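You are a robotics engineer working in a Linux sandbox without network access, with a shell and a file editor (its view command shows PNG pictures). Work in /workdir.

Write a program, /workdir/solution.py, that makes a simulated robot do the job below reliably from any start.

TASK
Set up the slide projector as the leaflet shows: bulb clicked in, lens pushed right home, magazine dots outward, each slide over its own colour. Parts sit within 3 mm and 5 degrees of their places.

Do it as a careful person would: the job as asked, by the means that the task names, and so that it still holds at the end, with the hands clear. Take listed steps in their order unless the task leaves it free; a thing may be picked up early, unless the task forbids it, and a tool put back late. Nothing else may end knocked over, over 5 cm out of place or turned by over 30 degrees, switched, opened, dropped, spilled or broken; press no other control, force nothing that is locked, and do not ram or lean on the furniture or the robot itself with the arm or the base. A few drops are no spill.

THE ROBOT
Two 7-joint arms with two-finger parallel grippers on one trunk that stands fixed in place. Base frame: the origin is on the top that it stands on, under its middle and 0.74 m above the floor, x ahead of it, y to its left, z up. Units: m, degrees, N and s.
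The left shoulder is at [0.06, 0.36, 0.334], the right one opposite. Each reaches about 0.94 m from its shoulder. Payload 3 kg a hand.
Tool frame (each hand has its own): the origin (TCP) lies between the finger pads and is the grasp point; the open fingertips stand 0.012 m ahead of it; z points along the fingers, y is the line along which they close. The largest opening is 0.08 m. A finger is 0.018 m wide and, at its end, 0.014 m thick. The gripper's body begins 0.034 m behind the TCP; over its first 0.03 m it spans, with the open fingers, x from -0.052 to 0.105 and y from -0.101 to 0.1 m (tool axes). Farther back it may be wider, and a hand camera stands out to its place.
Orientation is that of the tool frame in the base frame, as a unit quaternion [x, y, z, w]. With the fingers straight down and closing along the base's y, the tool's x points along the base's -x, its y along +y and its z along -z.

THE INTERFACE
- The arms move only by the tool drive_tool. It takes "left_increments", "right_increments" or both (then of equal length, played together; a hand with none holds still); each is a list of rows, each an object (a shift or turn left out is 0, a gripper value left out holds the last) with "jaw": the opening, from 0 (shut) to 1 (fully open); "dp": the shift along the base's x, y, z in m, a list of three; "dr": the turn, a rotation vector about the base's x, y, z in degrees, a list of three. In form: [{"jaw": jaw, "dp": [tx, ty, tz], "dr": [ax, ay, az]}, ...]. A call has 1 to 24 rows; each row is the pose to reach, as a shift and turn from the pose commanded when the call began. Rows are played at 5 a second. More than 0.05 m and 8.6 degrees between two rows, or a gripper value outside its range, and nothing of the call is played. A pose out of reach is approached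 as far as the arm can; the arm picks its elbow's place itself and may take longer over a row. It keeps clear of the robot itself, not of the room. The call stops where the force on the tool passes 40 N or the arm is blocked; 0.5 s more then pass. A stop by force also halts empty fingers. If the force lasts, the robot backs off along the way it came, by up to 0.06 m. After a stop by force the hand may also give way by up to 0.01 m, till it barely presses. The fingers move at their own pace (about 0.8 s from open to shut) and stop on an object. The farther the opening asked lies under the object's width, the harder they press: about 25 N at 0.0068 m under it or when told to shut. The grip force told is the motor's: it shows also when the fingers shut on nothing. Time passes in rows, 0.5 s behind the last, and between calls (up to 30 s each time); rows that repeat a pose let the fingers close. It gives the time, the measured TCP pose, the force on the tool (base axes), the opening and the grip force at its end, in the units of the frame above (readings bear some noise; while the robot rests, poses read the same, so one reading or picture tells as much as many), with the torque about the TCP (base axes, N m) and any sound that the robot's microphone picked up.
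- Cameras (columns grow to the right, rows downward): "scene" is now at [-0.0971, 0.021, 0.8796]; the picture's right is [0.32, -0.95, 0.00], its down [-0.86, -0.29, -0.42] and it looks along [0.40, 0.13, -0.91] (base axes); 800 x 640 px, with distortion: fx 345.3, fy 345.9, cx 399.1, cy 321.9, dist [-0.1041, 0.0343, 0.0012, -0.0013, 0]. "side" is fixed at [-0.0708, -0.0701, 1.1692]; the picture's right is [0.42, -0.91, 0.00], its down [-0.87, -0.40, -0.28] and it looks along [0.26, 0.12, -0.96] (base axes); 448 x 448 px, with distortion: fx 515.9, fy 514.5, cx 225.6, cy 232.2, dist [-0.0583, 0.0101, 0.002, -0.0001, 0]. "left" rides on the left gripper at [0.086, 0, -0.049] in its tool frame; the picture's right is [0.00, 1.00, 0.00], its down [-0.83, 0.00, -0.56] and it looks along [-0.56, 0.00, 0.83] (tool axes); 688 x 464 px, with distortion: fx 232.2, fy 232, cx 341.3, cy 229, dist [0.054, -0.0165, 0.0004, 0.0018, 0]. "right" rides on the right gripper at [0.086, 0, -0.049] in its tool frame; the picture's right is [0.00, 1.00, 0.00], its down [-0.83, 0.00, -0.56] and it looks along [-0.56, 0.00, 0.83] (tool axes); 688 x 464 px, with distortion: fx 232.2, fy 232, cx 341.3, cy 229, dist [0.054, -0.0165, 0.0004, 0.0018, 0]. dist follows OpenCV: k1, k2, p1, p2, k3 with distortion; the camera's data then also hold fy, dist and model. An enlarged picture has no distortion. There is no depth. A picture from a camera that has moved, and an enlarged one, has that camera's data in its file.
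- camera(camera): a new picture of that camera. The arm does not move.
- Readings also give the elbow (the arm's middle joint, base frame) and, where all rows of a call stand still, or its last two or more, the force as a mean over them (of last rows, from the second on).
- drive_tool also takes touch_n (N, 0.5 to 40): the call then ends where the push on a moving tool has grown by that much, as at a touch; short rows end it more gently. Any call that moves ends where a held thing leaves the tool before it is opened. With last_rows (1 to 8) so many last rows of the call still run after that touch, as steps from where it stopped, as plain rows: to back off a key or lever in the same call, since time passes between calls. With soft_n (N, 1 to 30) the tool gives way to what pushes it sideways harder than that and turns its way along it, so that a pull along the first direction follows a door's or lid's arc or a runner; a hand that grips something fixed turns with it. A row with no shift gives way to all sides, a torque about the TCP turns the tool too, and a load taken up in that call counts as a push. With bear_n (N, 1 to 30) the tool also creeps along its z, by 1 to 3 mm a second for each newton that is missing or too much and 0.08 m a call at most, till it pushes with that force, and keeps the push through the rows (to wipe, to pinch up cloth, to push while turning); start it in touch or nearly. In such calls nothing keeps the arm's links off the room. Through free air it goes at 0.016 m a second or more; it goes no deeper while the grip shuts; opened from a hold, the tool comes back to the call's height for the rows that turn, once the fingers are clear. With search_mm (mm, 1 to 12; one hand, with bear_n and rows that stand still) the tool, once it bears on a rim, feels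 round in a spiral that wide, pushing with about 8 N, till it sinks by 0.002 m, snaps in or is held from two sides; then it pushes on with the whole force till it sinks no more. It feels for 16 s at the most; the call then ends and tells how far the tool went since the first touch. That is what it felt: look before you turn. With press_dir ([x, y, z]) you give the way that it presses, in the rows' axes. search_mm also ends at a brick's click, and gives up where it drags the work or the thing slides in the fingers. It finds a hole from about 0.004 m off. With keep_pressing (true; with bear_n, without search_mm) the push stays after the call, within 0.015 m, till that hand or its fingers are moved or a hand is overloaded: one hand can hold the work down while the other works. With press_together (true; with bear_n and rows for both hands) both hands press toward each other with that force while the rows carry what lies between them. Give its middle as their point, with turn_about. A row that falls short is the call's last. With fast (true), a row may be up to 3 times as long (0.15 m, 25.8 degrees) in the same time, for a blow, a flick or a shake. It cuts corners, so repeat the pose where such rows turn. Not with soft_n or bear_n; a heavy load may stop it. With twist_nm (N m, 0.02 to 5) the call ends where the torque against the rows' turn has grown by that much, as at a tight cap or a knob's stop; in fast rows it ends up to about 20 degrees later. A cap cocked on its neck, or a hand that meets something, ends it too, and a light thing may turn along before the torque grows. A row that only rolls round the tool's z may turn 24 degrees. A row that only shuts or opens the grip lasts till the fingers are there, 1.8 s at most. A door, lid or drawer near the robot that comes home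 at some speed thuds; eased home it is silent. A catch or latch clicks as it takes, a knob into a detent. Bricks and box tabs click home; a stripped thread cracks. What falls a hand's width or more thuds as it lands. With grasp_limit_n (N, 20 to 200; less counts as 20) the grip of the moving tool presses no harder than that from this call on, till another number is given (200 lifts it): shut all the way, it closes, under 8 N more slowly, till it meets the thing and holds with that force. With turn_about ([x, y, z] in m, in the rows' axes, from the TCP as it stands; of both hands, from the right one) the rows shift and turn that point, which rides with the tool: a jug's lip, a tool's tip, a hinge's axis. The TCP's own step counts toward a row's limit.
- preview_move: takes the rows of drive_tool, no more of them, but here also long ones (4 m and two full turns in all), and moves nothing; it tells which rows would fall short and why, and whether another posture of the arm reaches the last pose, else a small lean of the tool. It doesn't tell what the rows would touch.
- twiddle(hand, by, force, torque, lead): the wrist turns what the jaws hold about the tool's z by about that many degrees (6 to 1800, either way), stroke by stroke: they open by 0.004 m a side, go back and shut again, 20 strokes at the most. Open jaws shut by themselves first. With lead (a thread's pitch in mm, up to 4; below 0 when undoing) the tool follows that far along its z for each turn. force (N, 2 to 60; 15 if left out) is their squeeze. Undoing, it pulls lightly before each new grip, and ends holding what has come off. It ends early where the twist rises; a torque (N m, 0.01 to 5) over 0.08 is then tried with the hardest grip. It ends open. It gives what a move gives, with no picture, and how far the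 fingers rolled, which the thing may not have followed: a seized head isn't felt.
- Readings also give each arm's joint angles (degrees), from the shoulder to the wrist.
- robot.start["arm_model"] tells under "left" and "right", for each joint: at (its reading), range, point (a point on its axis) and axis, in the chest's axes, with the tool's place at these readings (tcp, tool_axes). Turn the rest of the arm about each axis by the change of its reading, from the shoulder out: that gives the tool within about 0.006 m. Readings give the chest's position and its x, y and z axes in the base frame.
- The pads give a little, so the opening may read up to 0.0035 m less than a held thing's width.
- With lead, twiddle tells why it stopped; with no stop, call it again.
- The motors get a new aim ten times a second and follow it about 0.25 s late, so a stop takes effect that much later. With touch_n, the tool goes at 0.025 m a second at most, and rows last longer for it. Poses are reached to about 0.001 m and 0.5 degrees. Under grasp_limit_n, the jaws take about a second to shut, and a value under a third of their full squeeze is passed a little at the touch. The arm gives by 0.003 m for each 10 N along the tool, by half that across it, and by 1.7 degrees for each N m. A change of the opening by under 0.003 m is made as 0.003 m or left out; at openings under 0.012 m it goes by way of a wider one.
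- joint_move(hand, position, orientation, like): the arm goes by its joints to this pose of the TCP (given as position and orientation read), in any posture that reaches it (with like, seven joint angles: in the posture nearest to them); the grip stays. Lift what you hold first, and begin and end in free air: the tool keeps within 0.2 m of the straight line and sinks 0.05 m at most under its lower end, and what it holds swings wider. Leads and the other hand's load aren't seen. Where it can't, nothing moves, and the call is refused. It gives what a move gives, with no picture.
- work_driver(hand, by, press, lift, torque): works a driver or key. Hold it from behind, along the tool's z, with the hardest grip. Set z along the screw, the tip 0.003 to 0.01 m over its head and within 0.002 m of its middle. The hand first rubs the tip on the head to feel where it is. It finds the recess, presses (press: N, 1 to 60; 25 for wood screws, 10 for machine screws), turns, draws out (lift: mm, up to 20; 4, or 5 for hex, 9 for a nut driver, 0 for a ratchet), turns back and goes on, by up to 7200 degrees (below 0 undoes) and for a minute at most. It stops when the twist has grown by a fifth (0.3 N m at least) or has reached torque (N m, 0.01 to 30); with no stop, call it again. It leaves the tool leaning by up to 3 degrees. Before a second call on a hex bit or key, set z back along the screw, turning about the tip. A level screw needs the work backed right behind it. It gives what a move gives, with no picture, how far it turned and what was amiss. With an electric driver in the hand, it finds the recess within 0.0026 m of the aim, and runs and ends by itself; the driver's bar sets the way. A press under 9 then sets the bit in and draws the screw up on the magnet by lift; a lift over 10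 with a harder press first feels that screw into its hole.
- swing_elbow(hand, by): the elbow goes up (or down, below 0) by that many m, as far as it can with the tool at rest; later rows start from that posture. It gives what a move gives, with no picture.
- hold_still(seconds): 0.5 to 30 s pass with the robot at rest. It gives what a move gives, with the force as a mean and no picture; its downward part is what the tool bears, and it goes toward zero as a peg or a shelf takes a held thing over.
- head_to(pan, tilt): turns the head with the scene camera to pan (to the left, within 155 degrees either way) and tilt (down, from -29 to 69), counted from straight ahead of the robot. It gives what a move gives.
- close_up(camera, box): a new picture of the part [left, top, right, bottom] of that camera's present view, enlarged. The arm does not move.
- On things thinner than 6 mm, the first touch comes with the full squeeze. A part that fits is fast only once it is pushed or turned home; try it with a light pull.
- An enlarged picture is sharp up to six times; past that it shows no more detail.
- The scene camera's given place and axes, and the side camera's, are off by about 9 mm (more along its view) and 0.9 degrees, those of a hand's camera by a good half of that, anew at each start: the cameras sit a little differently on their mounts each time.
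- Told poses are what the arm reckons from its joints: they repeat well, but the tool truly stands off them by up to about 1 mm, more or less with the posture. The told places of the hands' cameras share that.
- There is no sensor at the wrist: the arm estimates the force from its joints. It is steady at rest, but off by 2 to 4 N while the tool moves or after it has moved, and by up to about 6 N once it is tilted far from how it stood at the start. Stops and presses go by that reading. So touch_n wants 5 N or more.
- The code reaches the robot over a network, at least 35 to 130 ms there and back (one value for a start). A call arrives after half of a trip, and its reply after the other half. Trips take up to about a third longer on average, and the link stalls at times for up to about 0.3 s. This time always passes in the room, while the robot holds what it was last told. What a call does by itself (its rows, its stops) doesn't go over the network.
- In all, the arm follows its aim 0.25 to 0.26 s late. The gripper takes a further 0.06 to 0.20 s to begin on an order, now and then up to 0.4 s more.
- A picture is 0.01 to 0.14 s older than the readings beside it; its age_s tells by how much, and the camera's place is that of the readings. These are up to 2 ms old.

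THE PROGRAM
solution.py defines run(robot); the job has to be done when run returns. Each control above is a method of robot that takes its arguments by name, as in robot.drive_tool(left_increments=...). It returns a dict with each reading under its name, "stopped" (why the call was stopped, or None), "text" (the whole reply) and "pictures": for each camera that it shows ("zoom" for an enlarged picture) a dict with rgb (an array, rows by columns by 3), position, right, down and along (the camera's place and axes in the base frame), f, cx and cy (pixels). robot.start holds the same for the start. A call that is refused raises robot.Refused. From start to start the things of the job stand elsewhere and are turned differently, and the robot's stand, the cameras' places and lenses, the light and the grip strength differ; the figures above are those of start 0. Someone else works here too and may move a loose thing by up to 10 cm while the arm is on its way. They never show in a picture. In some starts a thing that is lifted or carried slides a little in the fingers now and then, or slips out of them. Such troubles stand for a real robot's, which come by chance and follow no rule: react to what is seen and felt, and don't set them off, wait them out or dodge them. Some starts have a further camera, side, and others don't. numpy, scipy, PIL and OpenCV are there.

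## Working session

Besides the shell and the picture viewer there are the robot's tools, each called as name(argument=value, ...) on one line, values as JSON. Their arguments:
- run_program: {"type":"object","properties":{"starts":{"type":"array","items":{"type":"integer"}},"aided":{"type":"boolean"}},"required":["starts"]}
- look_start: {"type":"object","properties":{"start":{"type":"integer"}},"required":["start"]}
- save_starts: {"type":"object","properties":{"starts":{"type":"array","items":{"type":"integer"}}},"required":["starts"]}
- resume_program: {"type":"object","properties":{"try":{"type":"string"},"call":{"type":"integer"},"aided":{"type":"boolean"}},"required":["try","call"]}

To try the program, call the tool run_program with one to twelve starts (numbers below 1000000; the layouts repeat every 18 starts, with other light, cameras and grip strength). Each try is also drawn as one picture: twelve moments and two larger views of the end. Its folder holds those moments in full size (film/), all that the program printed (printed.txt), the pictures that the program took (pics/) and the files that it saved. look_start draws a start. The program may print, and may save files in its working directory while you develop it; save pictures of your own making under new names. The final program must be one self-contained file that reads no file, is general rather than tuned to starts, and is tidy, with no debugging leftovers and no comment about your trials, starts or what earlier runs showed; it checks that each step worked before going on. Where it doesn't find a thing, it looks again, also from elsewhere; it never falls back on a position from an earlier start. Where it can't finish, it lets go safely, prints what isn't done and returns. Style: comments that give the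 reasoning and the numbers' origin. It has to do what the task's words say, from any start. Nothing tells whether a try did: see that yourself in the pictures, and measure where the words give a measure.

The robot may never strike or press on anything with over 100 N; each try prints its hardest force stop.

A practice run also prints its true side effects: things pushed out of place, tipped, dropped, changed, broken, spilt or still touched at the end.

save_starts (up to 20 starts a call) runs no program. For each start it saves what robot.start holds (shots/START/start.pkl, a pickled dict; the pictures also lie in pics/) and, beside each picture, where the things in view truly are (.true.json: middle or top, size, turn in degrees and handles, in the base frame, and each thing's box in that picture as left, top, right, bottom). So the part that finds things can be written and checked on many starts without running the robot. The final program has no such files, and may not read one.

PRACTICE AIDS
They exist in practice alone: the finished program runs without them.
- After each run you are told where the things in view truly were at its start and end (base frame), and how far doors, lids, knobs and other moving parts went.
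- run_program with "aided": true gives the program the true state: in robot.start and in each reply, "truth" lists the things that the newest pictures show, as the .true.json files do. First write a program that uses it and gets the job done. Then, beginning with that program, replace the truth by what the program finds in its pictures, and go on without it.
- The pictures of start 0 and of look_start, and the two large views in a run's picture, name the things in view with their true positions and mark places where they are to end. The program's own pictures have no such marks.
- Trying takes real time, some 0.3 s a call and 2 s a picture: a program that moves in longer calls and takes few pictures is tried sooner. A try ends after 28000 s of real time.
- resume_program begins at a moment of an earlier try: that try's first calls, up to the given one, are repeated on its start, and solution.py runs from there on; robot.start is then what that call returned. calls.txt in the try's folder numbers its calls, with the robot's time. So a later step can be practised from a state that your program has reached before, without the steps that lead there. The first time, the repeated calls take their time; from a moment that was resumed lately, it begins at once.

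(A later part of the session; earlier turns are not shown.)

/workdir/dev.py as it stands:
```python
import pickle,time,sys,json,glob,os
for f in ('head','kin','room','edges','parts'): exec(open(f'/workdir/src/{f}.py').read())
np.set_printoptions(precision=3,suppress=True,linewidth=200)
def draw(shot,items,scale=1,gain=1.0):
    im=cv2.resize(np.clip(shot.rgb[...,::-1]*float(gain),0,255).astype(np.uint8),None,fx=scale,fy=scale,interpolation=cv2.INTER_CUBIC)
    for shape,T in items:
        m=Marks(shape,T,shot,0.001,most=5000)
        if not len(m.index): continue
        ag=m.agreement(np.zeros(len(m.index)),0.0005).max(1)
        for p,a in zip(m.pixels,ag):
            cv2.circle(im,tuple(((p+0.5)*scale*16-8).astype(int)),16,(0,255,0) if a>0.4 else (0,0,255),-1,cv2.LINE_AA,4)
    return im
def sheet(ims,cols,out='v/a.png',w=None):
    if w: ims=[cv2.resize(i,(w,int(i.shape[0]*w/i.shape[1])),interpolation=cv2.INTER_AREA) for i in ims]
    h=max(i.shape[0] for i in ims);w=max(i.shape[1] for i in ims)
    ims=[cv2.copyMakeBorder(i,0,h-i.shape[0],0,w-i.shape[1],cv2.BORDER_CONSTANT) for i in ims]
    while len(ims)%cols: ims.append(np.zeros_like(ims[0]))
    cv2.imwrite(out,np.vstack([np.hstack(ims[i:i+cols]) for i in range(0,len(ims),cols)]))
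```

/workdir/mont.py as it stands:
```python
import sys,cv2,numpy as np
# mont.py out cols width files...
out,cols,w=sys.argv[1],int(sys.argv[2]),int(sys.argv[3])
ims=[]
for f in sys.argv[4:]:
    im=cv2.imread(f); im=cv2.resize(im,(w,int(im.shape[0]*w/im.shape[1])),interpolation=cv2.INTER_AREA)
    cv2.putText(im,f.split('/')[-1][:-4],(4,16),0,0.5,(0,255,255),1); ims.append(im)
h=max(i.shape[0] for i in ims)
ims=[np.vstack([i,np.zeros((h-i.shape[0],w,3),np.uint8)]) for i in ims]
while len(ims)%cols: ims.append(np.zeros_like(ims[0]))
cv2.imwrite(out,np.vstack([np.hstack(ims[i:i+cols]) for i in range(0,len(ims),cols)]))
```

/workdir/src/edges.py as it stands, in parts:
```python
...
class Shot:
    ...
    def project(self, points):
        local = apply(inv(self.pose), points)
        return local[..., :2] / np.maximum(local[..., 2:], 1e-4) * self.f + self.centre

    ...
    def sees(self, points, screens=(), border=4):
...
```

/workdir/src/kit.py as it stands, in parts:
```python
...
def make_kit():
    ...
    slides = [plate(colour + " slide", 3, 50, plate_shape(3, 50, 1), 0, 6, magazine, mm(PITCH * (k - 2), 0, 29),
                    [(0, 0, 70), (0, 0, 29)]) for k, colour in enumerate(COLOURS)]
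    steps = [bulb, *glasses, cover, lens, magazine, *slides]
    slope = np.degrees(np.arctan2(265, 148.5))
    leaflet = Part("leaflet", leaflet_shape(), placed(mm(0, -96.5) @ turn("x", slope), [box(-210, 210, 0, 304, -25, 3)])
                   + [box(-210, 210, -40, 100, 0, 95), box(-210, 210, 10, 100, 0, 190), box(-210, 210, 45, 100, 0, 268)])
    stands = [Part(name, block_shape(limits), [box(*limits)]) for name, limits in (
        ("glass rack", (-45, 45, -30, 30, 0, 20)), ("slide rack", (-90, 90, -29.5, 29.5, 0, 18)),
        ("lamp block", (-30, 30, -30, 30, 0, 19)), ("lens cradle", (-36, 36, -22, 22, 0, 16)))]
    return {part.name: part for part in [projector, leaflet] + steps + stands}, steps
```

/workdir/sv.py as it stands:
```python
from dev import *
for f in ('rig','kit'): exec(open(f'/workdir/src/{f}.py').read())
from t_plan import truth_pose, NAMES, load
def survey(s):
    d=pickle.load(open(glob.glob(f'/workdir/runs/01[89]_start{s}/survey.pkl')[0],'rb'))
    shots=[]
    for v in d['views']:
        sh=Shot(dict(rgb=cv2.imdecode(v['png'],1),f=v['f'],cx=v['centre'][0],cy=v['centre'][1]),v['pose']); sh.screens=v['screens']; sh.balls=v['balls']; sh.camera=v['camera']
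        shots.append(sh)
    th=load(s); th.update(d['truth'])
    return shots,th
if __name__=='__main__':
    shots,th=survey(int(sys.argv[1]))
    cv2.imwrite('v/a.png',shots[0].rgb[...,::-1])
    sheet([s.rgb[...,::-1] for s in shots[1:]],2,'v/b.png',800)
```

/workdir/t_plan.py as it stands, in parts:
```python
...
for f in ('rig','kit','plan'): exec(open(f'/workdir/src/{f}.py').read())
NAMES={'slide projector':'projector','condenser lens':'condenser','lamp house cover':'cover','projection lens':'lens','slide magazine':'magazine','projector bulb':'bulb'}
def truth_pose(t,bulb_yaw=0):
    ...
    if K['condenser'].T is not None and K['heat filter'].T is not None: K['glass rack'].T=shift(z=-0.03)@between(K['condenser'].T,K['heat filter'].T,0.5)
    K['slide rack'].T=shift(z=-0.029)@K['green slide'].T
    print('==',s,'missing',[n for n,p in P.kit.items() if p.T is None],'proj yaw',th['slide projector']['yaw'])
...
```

View /workdir/v/a.png

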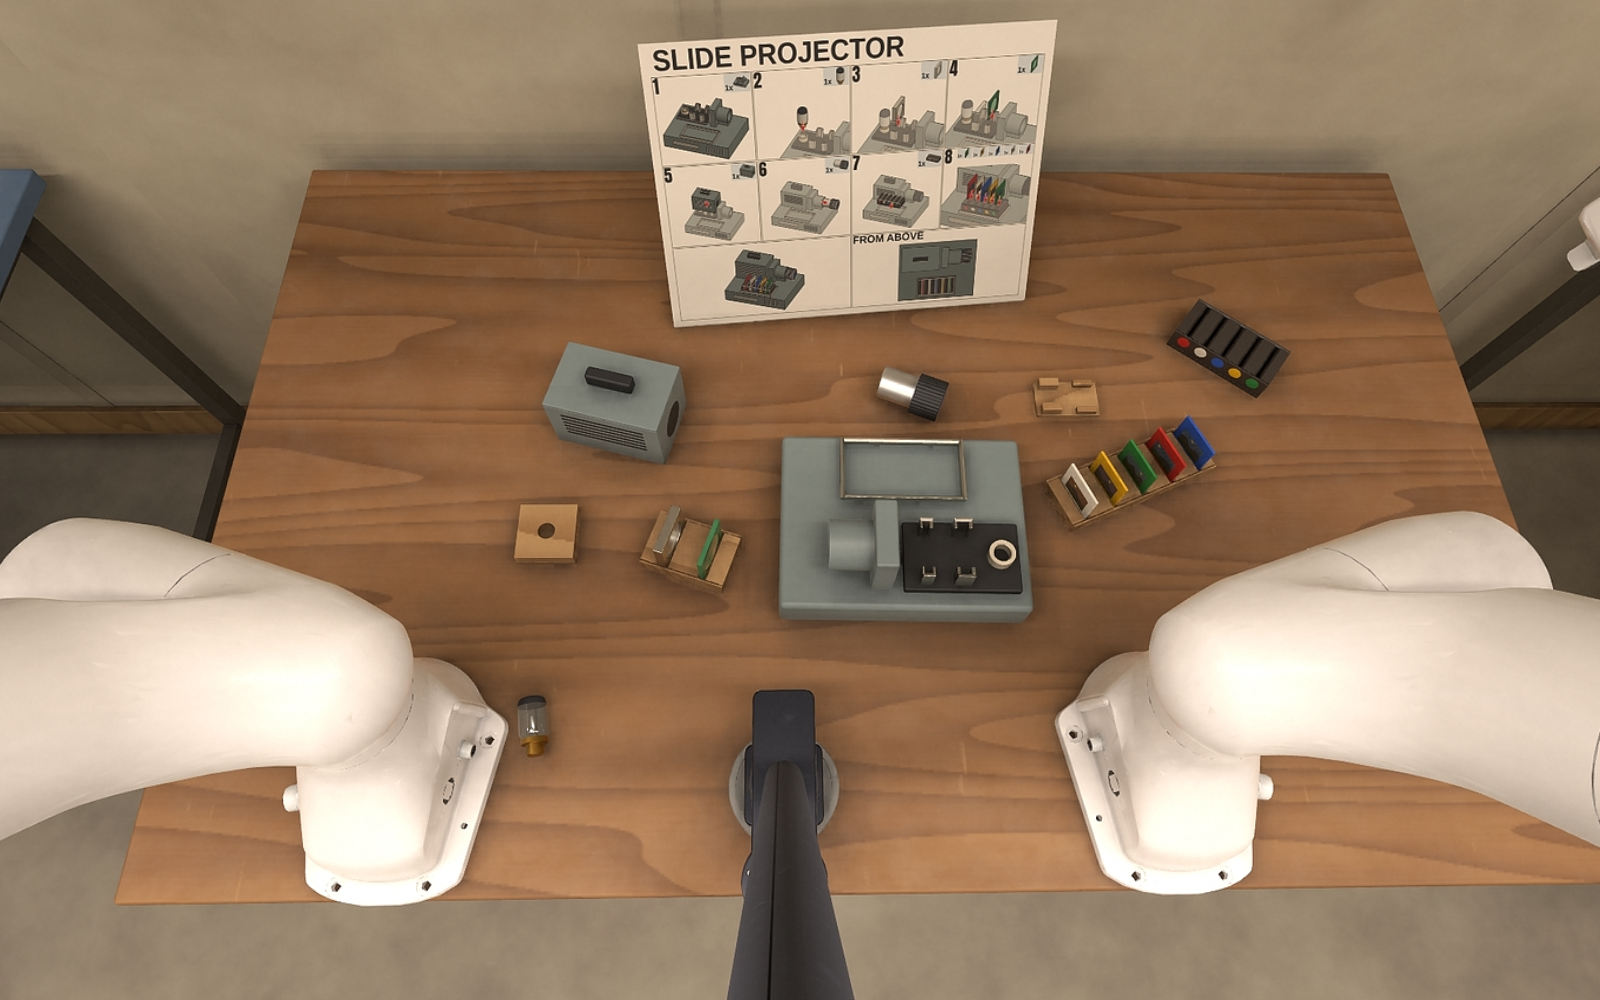

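View /workdir/v/b.png

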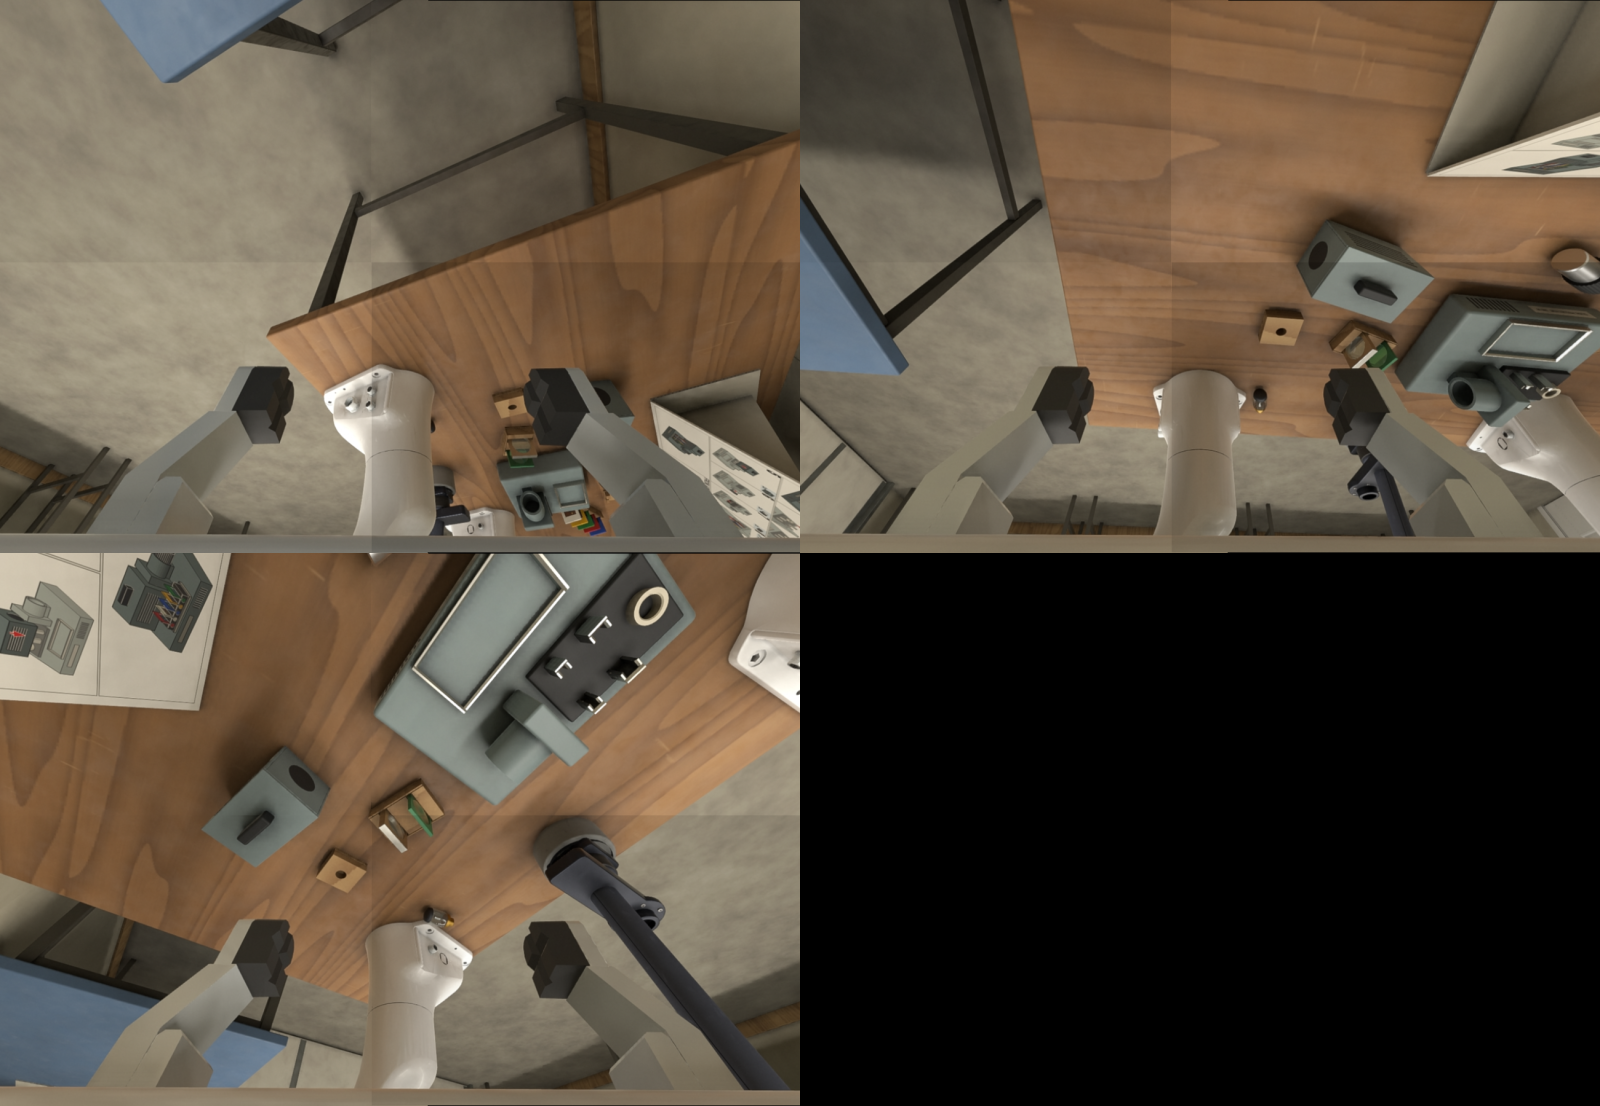

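```bash
cd /workdir && cat > t10.py <<'EOF'
from sv import *
ims=[]
for s in range(36,54):
    shots,th=survey(s)
    im=shots[0].rgb[100:950,100:1500,::-1].copy(); cv2.putText(im,str(s),(20,60),0,2,(0,255,0),3)
    ims.append(im)
    print(s,s%18,th.get('projector bulb',{}).get('centre'),th.get('lamp block',{}).get('centre'))
sheet(ims[:9],3,'v/a.png',660); sheet(ims[9:],3,'v/b.png',660)
EOF
OMP_NUM_THREADS=1 python3 t10.py
```

```text
36 0 [0.315, 0.535, 0.014] [0.21, 0.495, 0.01]
37 1 [0.176, 0.28, 0.014] [0.26, 0.345, 0.01]
38 2 [0.107, 0.464, 0.014] [0.26, 0.545, 0.01]
39 3 [0.336, 0.467, 0.014] [0.271, 0.46, 0.01]
40 4 [0.332, 0.445, 0.014] [0.21, 0.395, 0.01]
41 5 [0.39, 0.378, 0.014] [0.26, 0.345, 0.01]
42 6 [0.111, 0.185, 0.014] [0.26, 0.145, 0.01]
43 7 [0.035, 0.508, 0.014] None
44 8 [0.136, 0.537, 0.014] [0.26, 0.545, 0.01]
45 9 [0.139, 0.213, 0.014] [0.26, 0.345, 0.01]
46 10 [0.325, 0.581, 0.014] [0.26, 0.495, 0.01]
47 11 [0.143, 0.566, 0.014] [0.209, 0.559, 0.01]
48 12 [0.168, 0.221, 0.014] [0.26, 0.345, 0.01]
49 13 [0.062, 0.238, 0.014] [0.26, 0.245, 0.01]
50 14 [0.079, 0.241, 0.014] [0.21, 0.395, 0.01]
51 15 [0.144, 0.446, 0.014] [0.26, 0.445, 0.01]
52 16 [0.059, 0.484, 0.014] [0.21, 0.495, 0.01]
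53 17 [0.079, 0.202, 0.014] [0.26, 0.345, 0.01]
```

View /workdir/v/a.png

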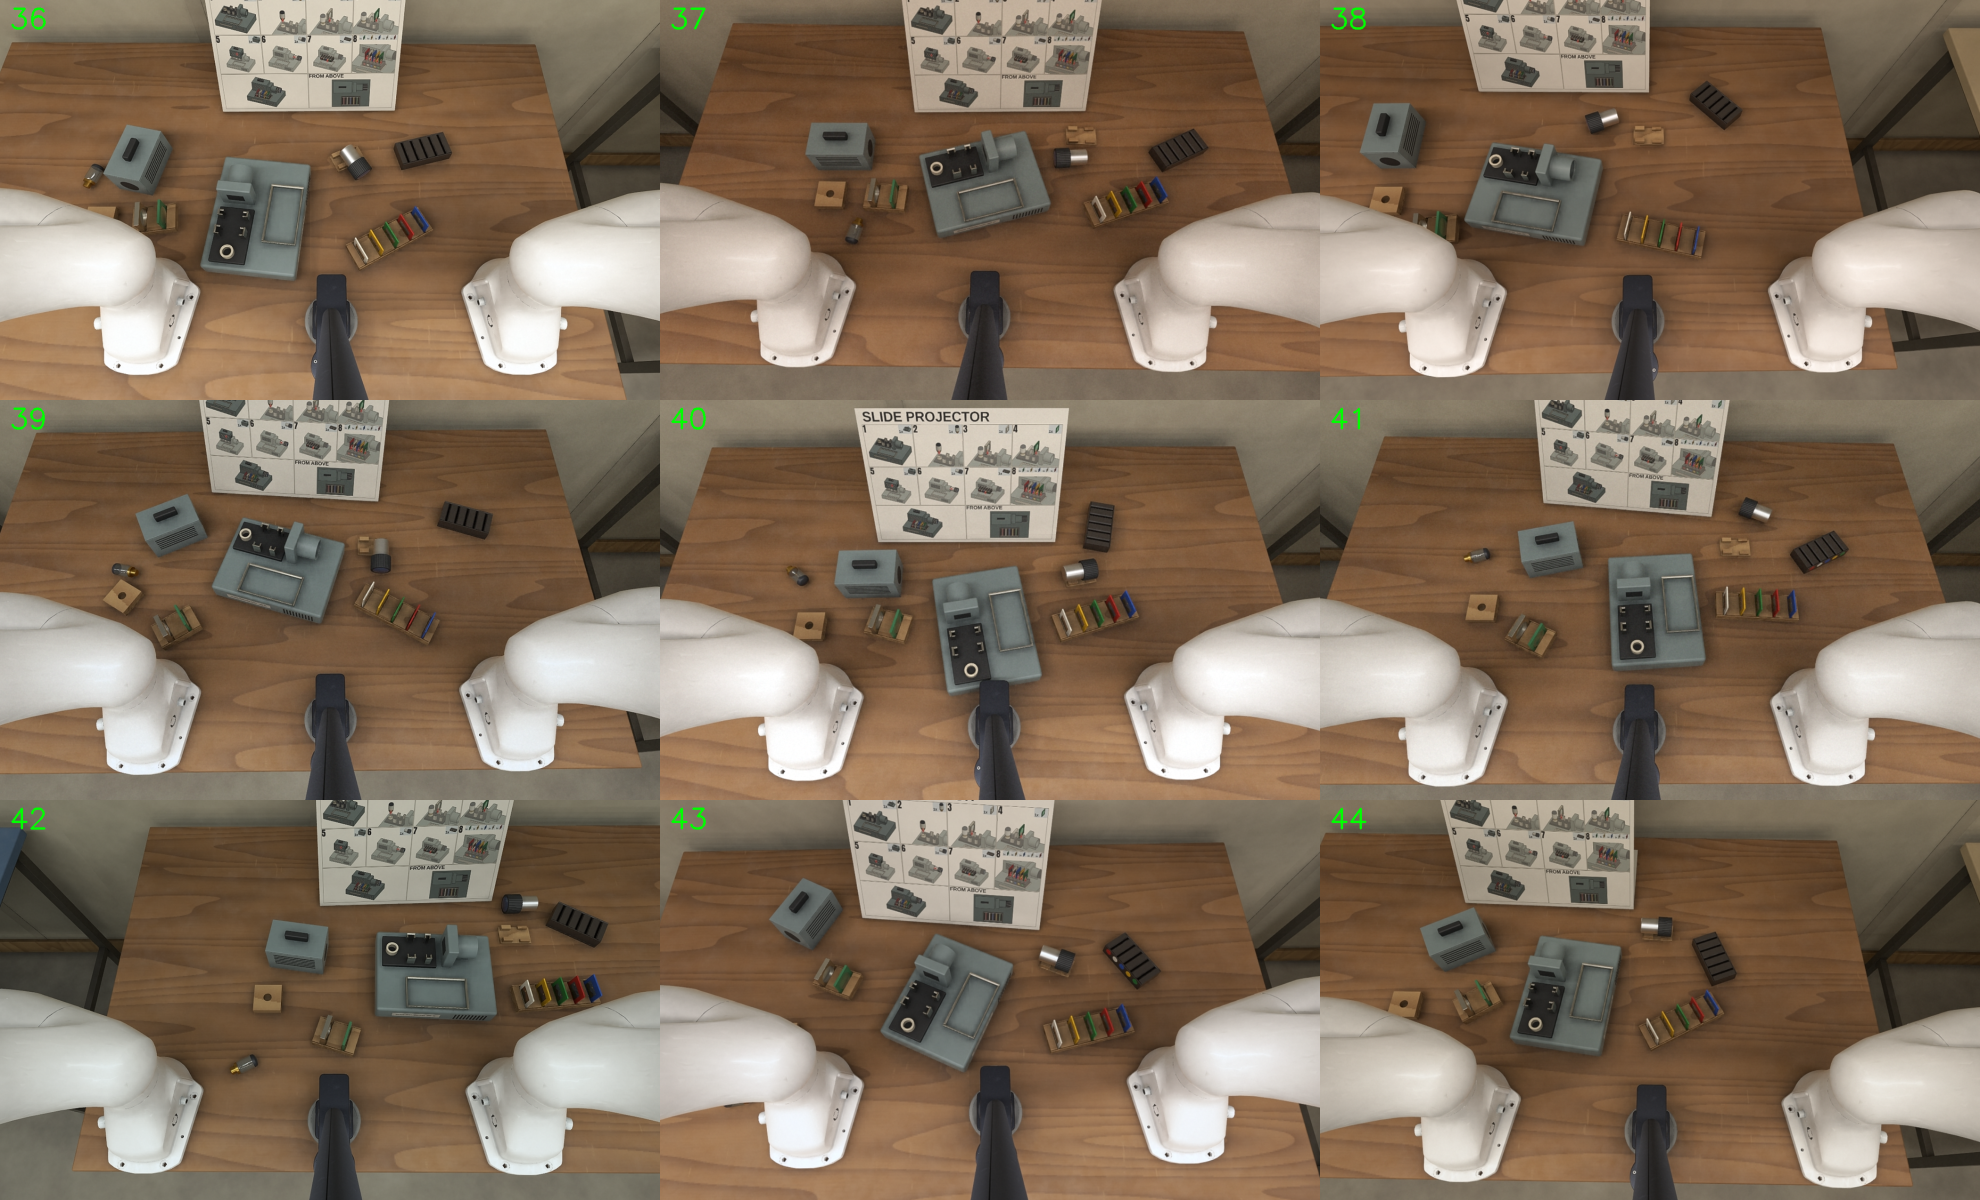

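View /workdir/v/b.png

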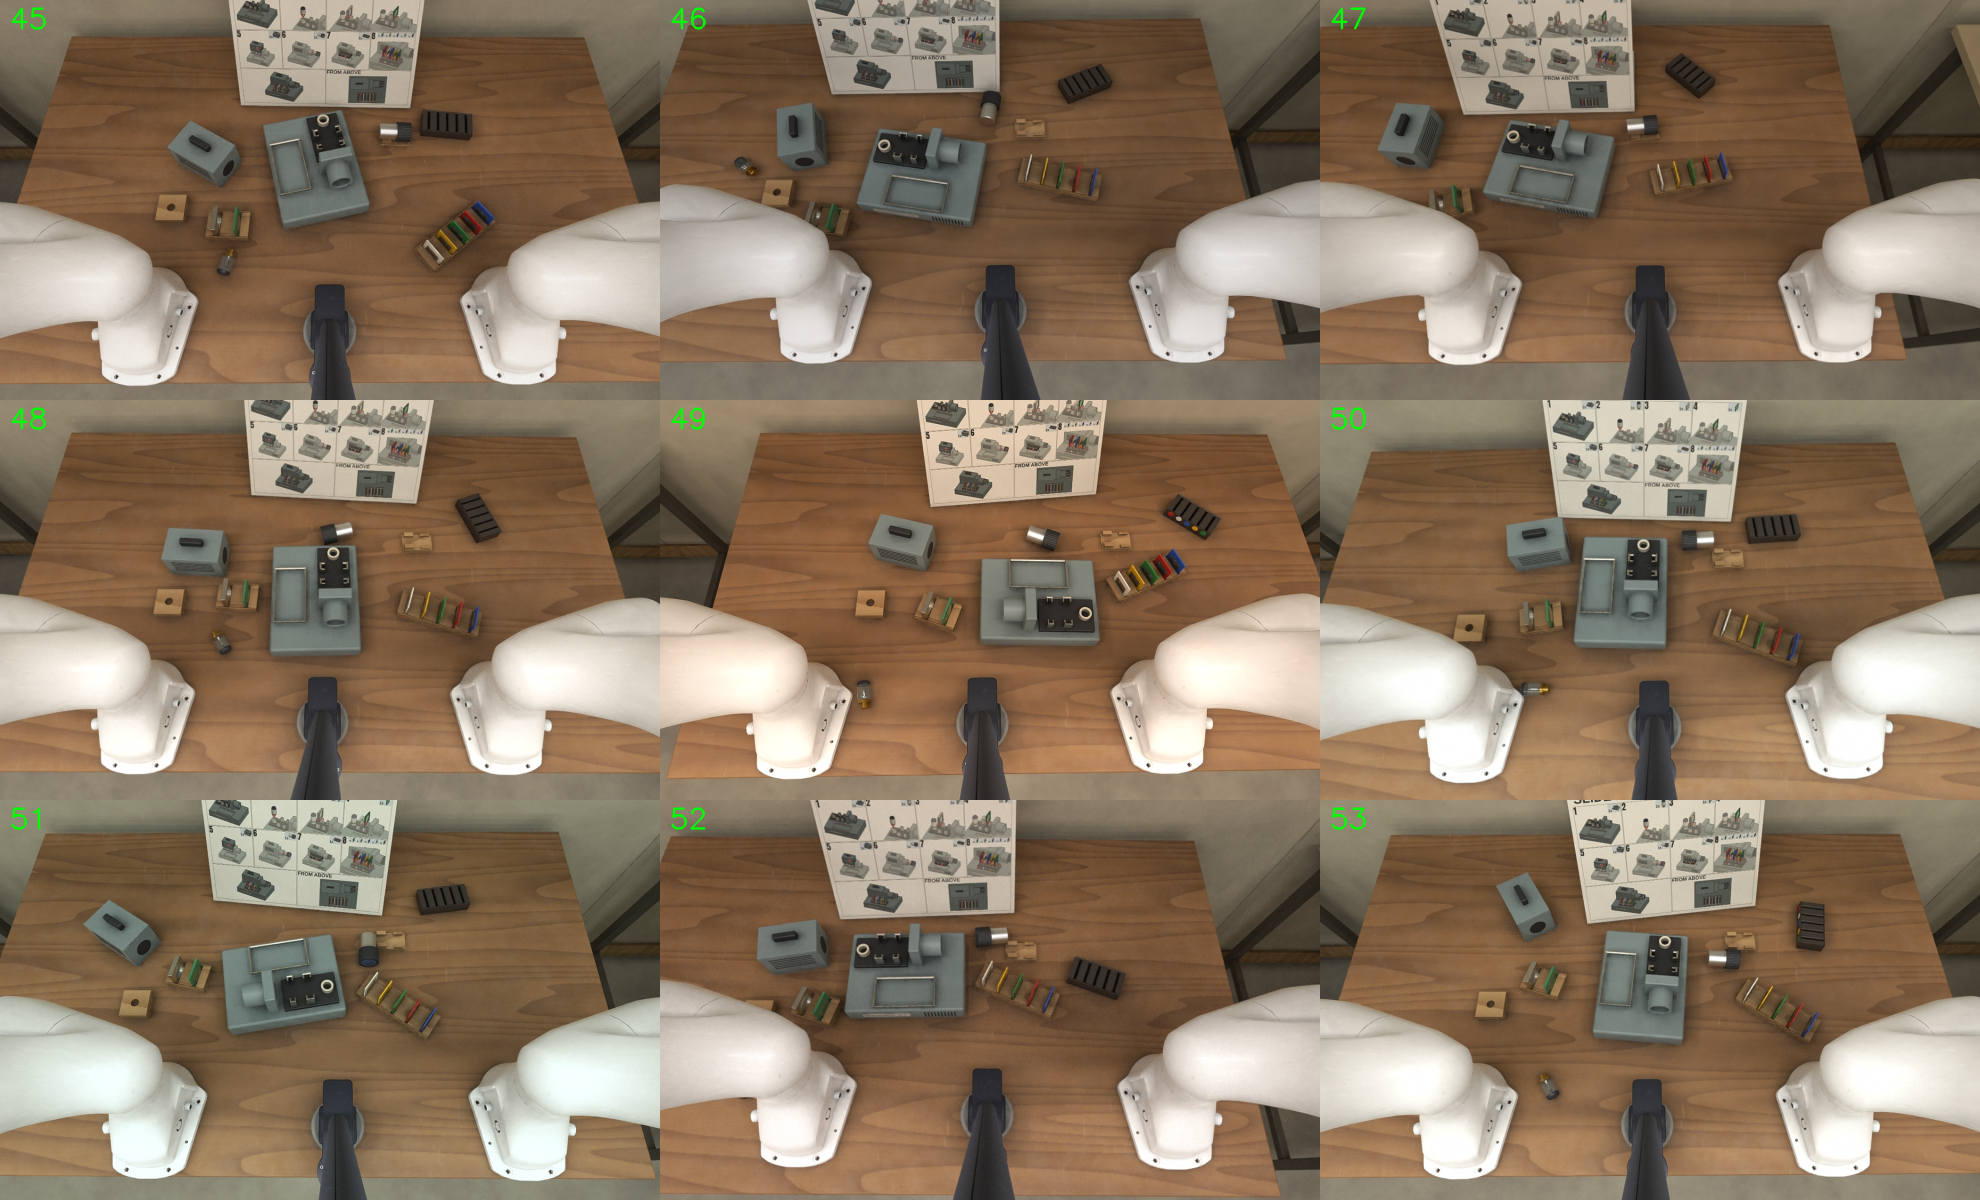

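```bash
cd /workdir && cat > t11.py <<'EOF'
from sv import *
rows=[]
for s in (36,39,42,43,46,50,52):
    shots,th=survey(s)
    for n in ('projector bulb','projection lens','condenser lens','green slide','slide magazine','lamp block','lens cradle'):
        im=np.zeros((140,140,3),np.uint8)
        if n in th:
            c=np.array(th[n]['centre'])[None]
            for sh in shots:
                if sh.sees(c,border=70)[0]:
                    p=sh.project(c)[0]; k=sh.f/np.linalg.norm(c-sh.eye)/1000
                    h=int(70*k*(1.4 if 'green' in n else 1 if 'mag' in n else 0.7))
                    im=cv2.resize(cv2.getRectSubPix(sh.rgb,(2*h,2*h),tuple(map(float,p))),(270,270),interpolation=cv2.INTER_CUBIC)[...,::-1].copy(); cv2.putText(im,sh.camera,(5,20),0,.6,(0,255,0),1)
                    break
        rows.append(im)
sheet(rows,7,'v/a.png',270)
EOF
OMP_NUM_THREADS=1 python3 t11.py
```

```text
(no output)
```

View /workdir/v/a.png

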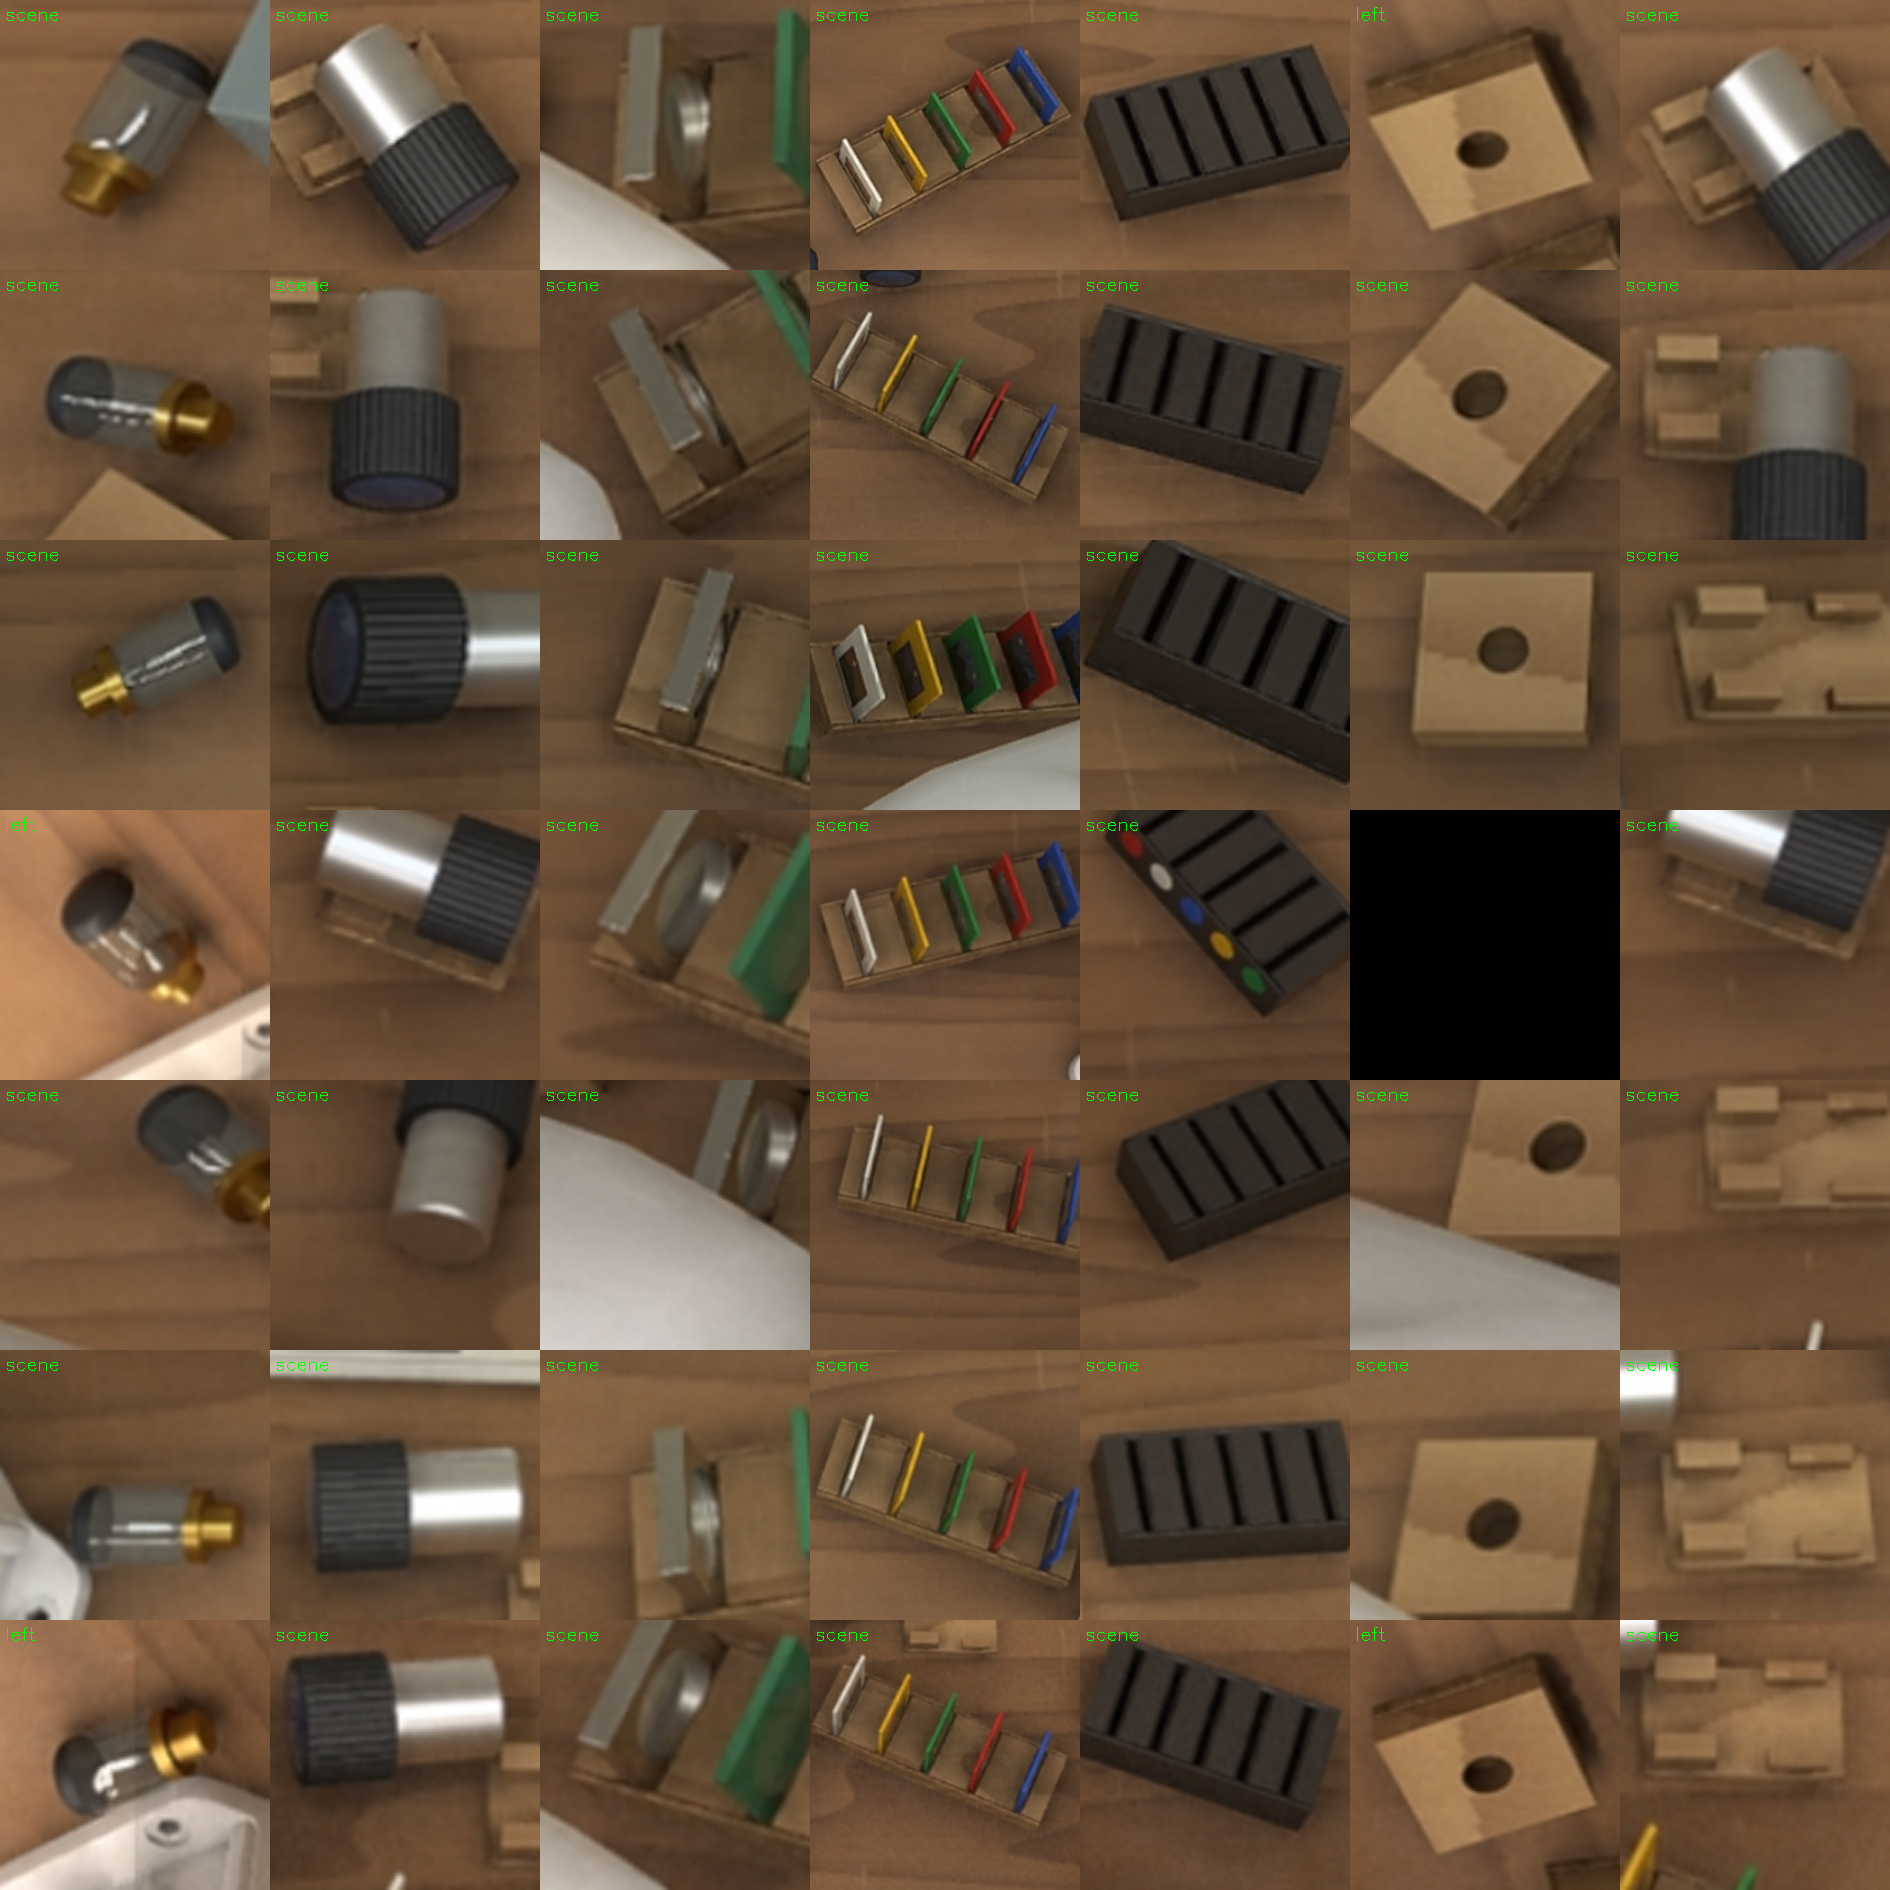

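```bash
cd /workdir && ls runs/019_start46/pics | head -20; cat runs/019_start46/calls.txt | cut -c1-200 | head -16; python3 mont.py v/a.png 2 688 $(ls runs/019_start46/pics/*zoom*.png | head -4); cat runs/019_start46/pics/$(ls runs/019_start46/pics | grep zoom | grep json | sed -n 3p)
```

```text
000_left.json
000_left.png
000_right.json
000_right.png
000_scene.json
000_scene.png
000_side.json
000_side.png
006_zoom.json
006_zoom.png
007_zoom.json
007_zoom.png
008_zoom.json
008_zoom.png
009_zoom.json
009_zoom.png
013_zoom.json
013_zoom.png
014_zoom.json
014_zoom.png
1 2.7 s joint_move
2 5.1 s joint_move
3 6.7 s joint_move
4 7.9 s hold_still
5 7.9 s close_up
6 8.0 s close_up
7 8.4 s close_up
8 8.5 s close_up
9 10.1 s head_to
10 11.3 s hold_still
11 11.3 s close_up
12 11.4 s close_up
13 11.5 s close_up
14 11.6 s close_up
15 13.8 s joint_move
16 15.6 s joint_move
{"position": [0.289, -0.7106, 0.3659], "right": [-0.2459, 0.966, 0.0793], "down": [0.7487, 0.1373, 0.6486], "along": [0.6157, 0.2189, -0.757], "f": 715.6, "cx": -149.6, "cy": -164.6, "age_s": 0.029}
```

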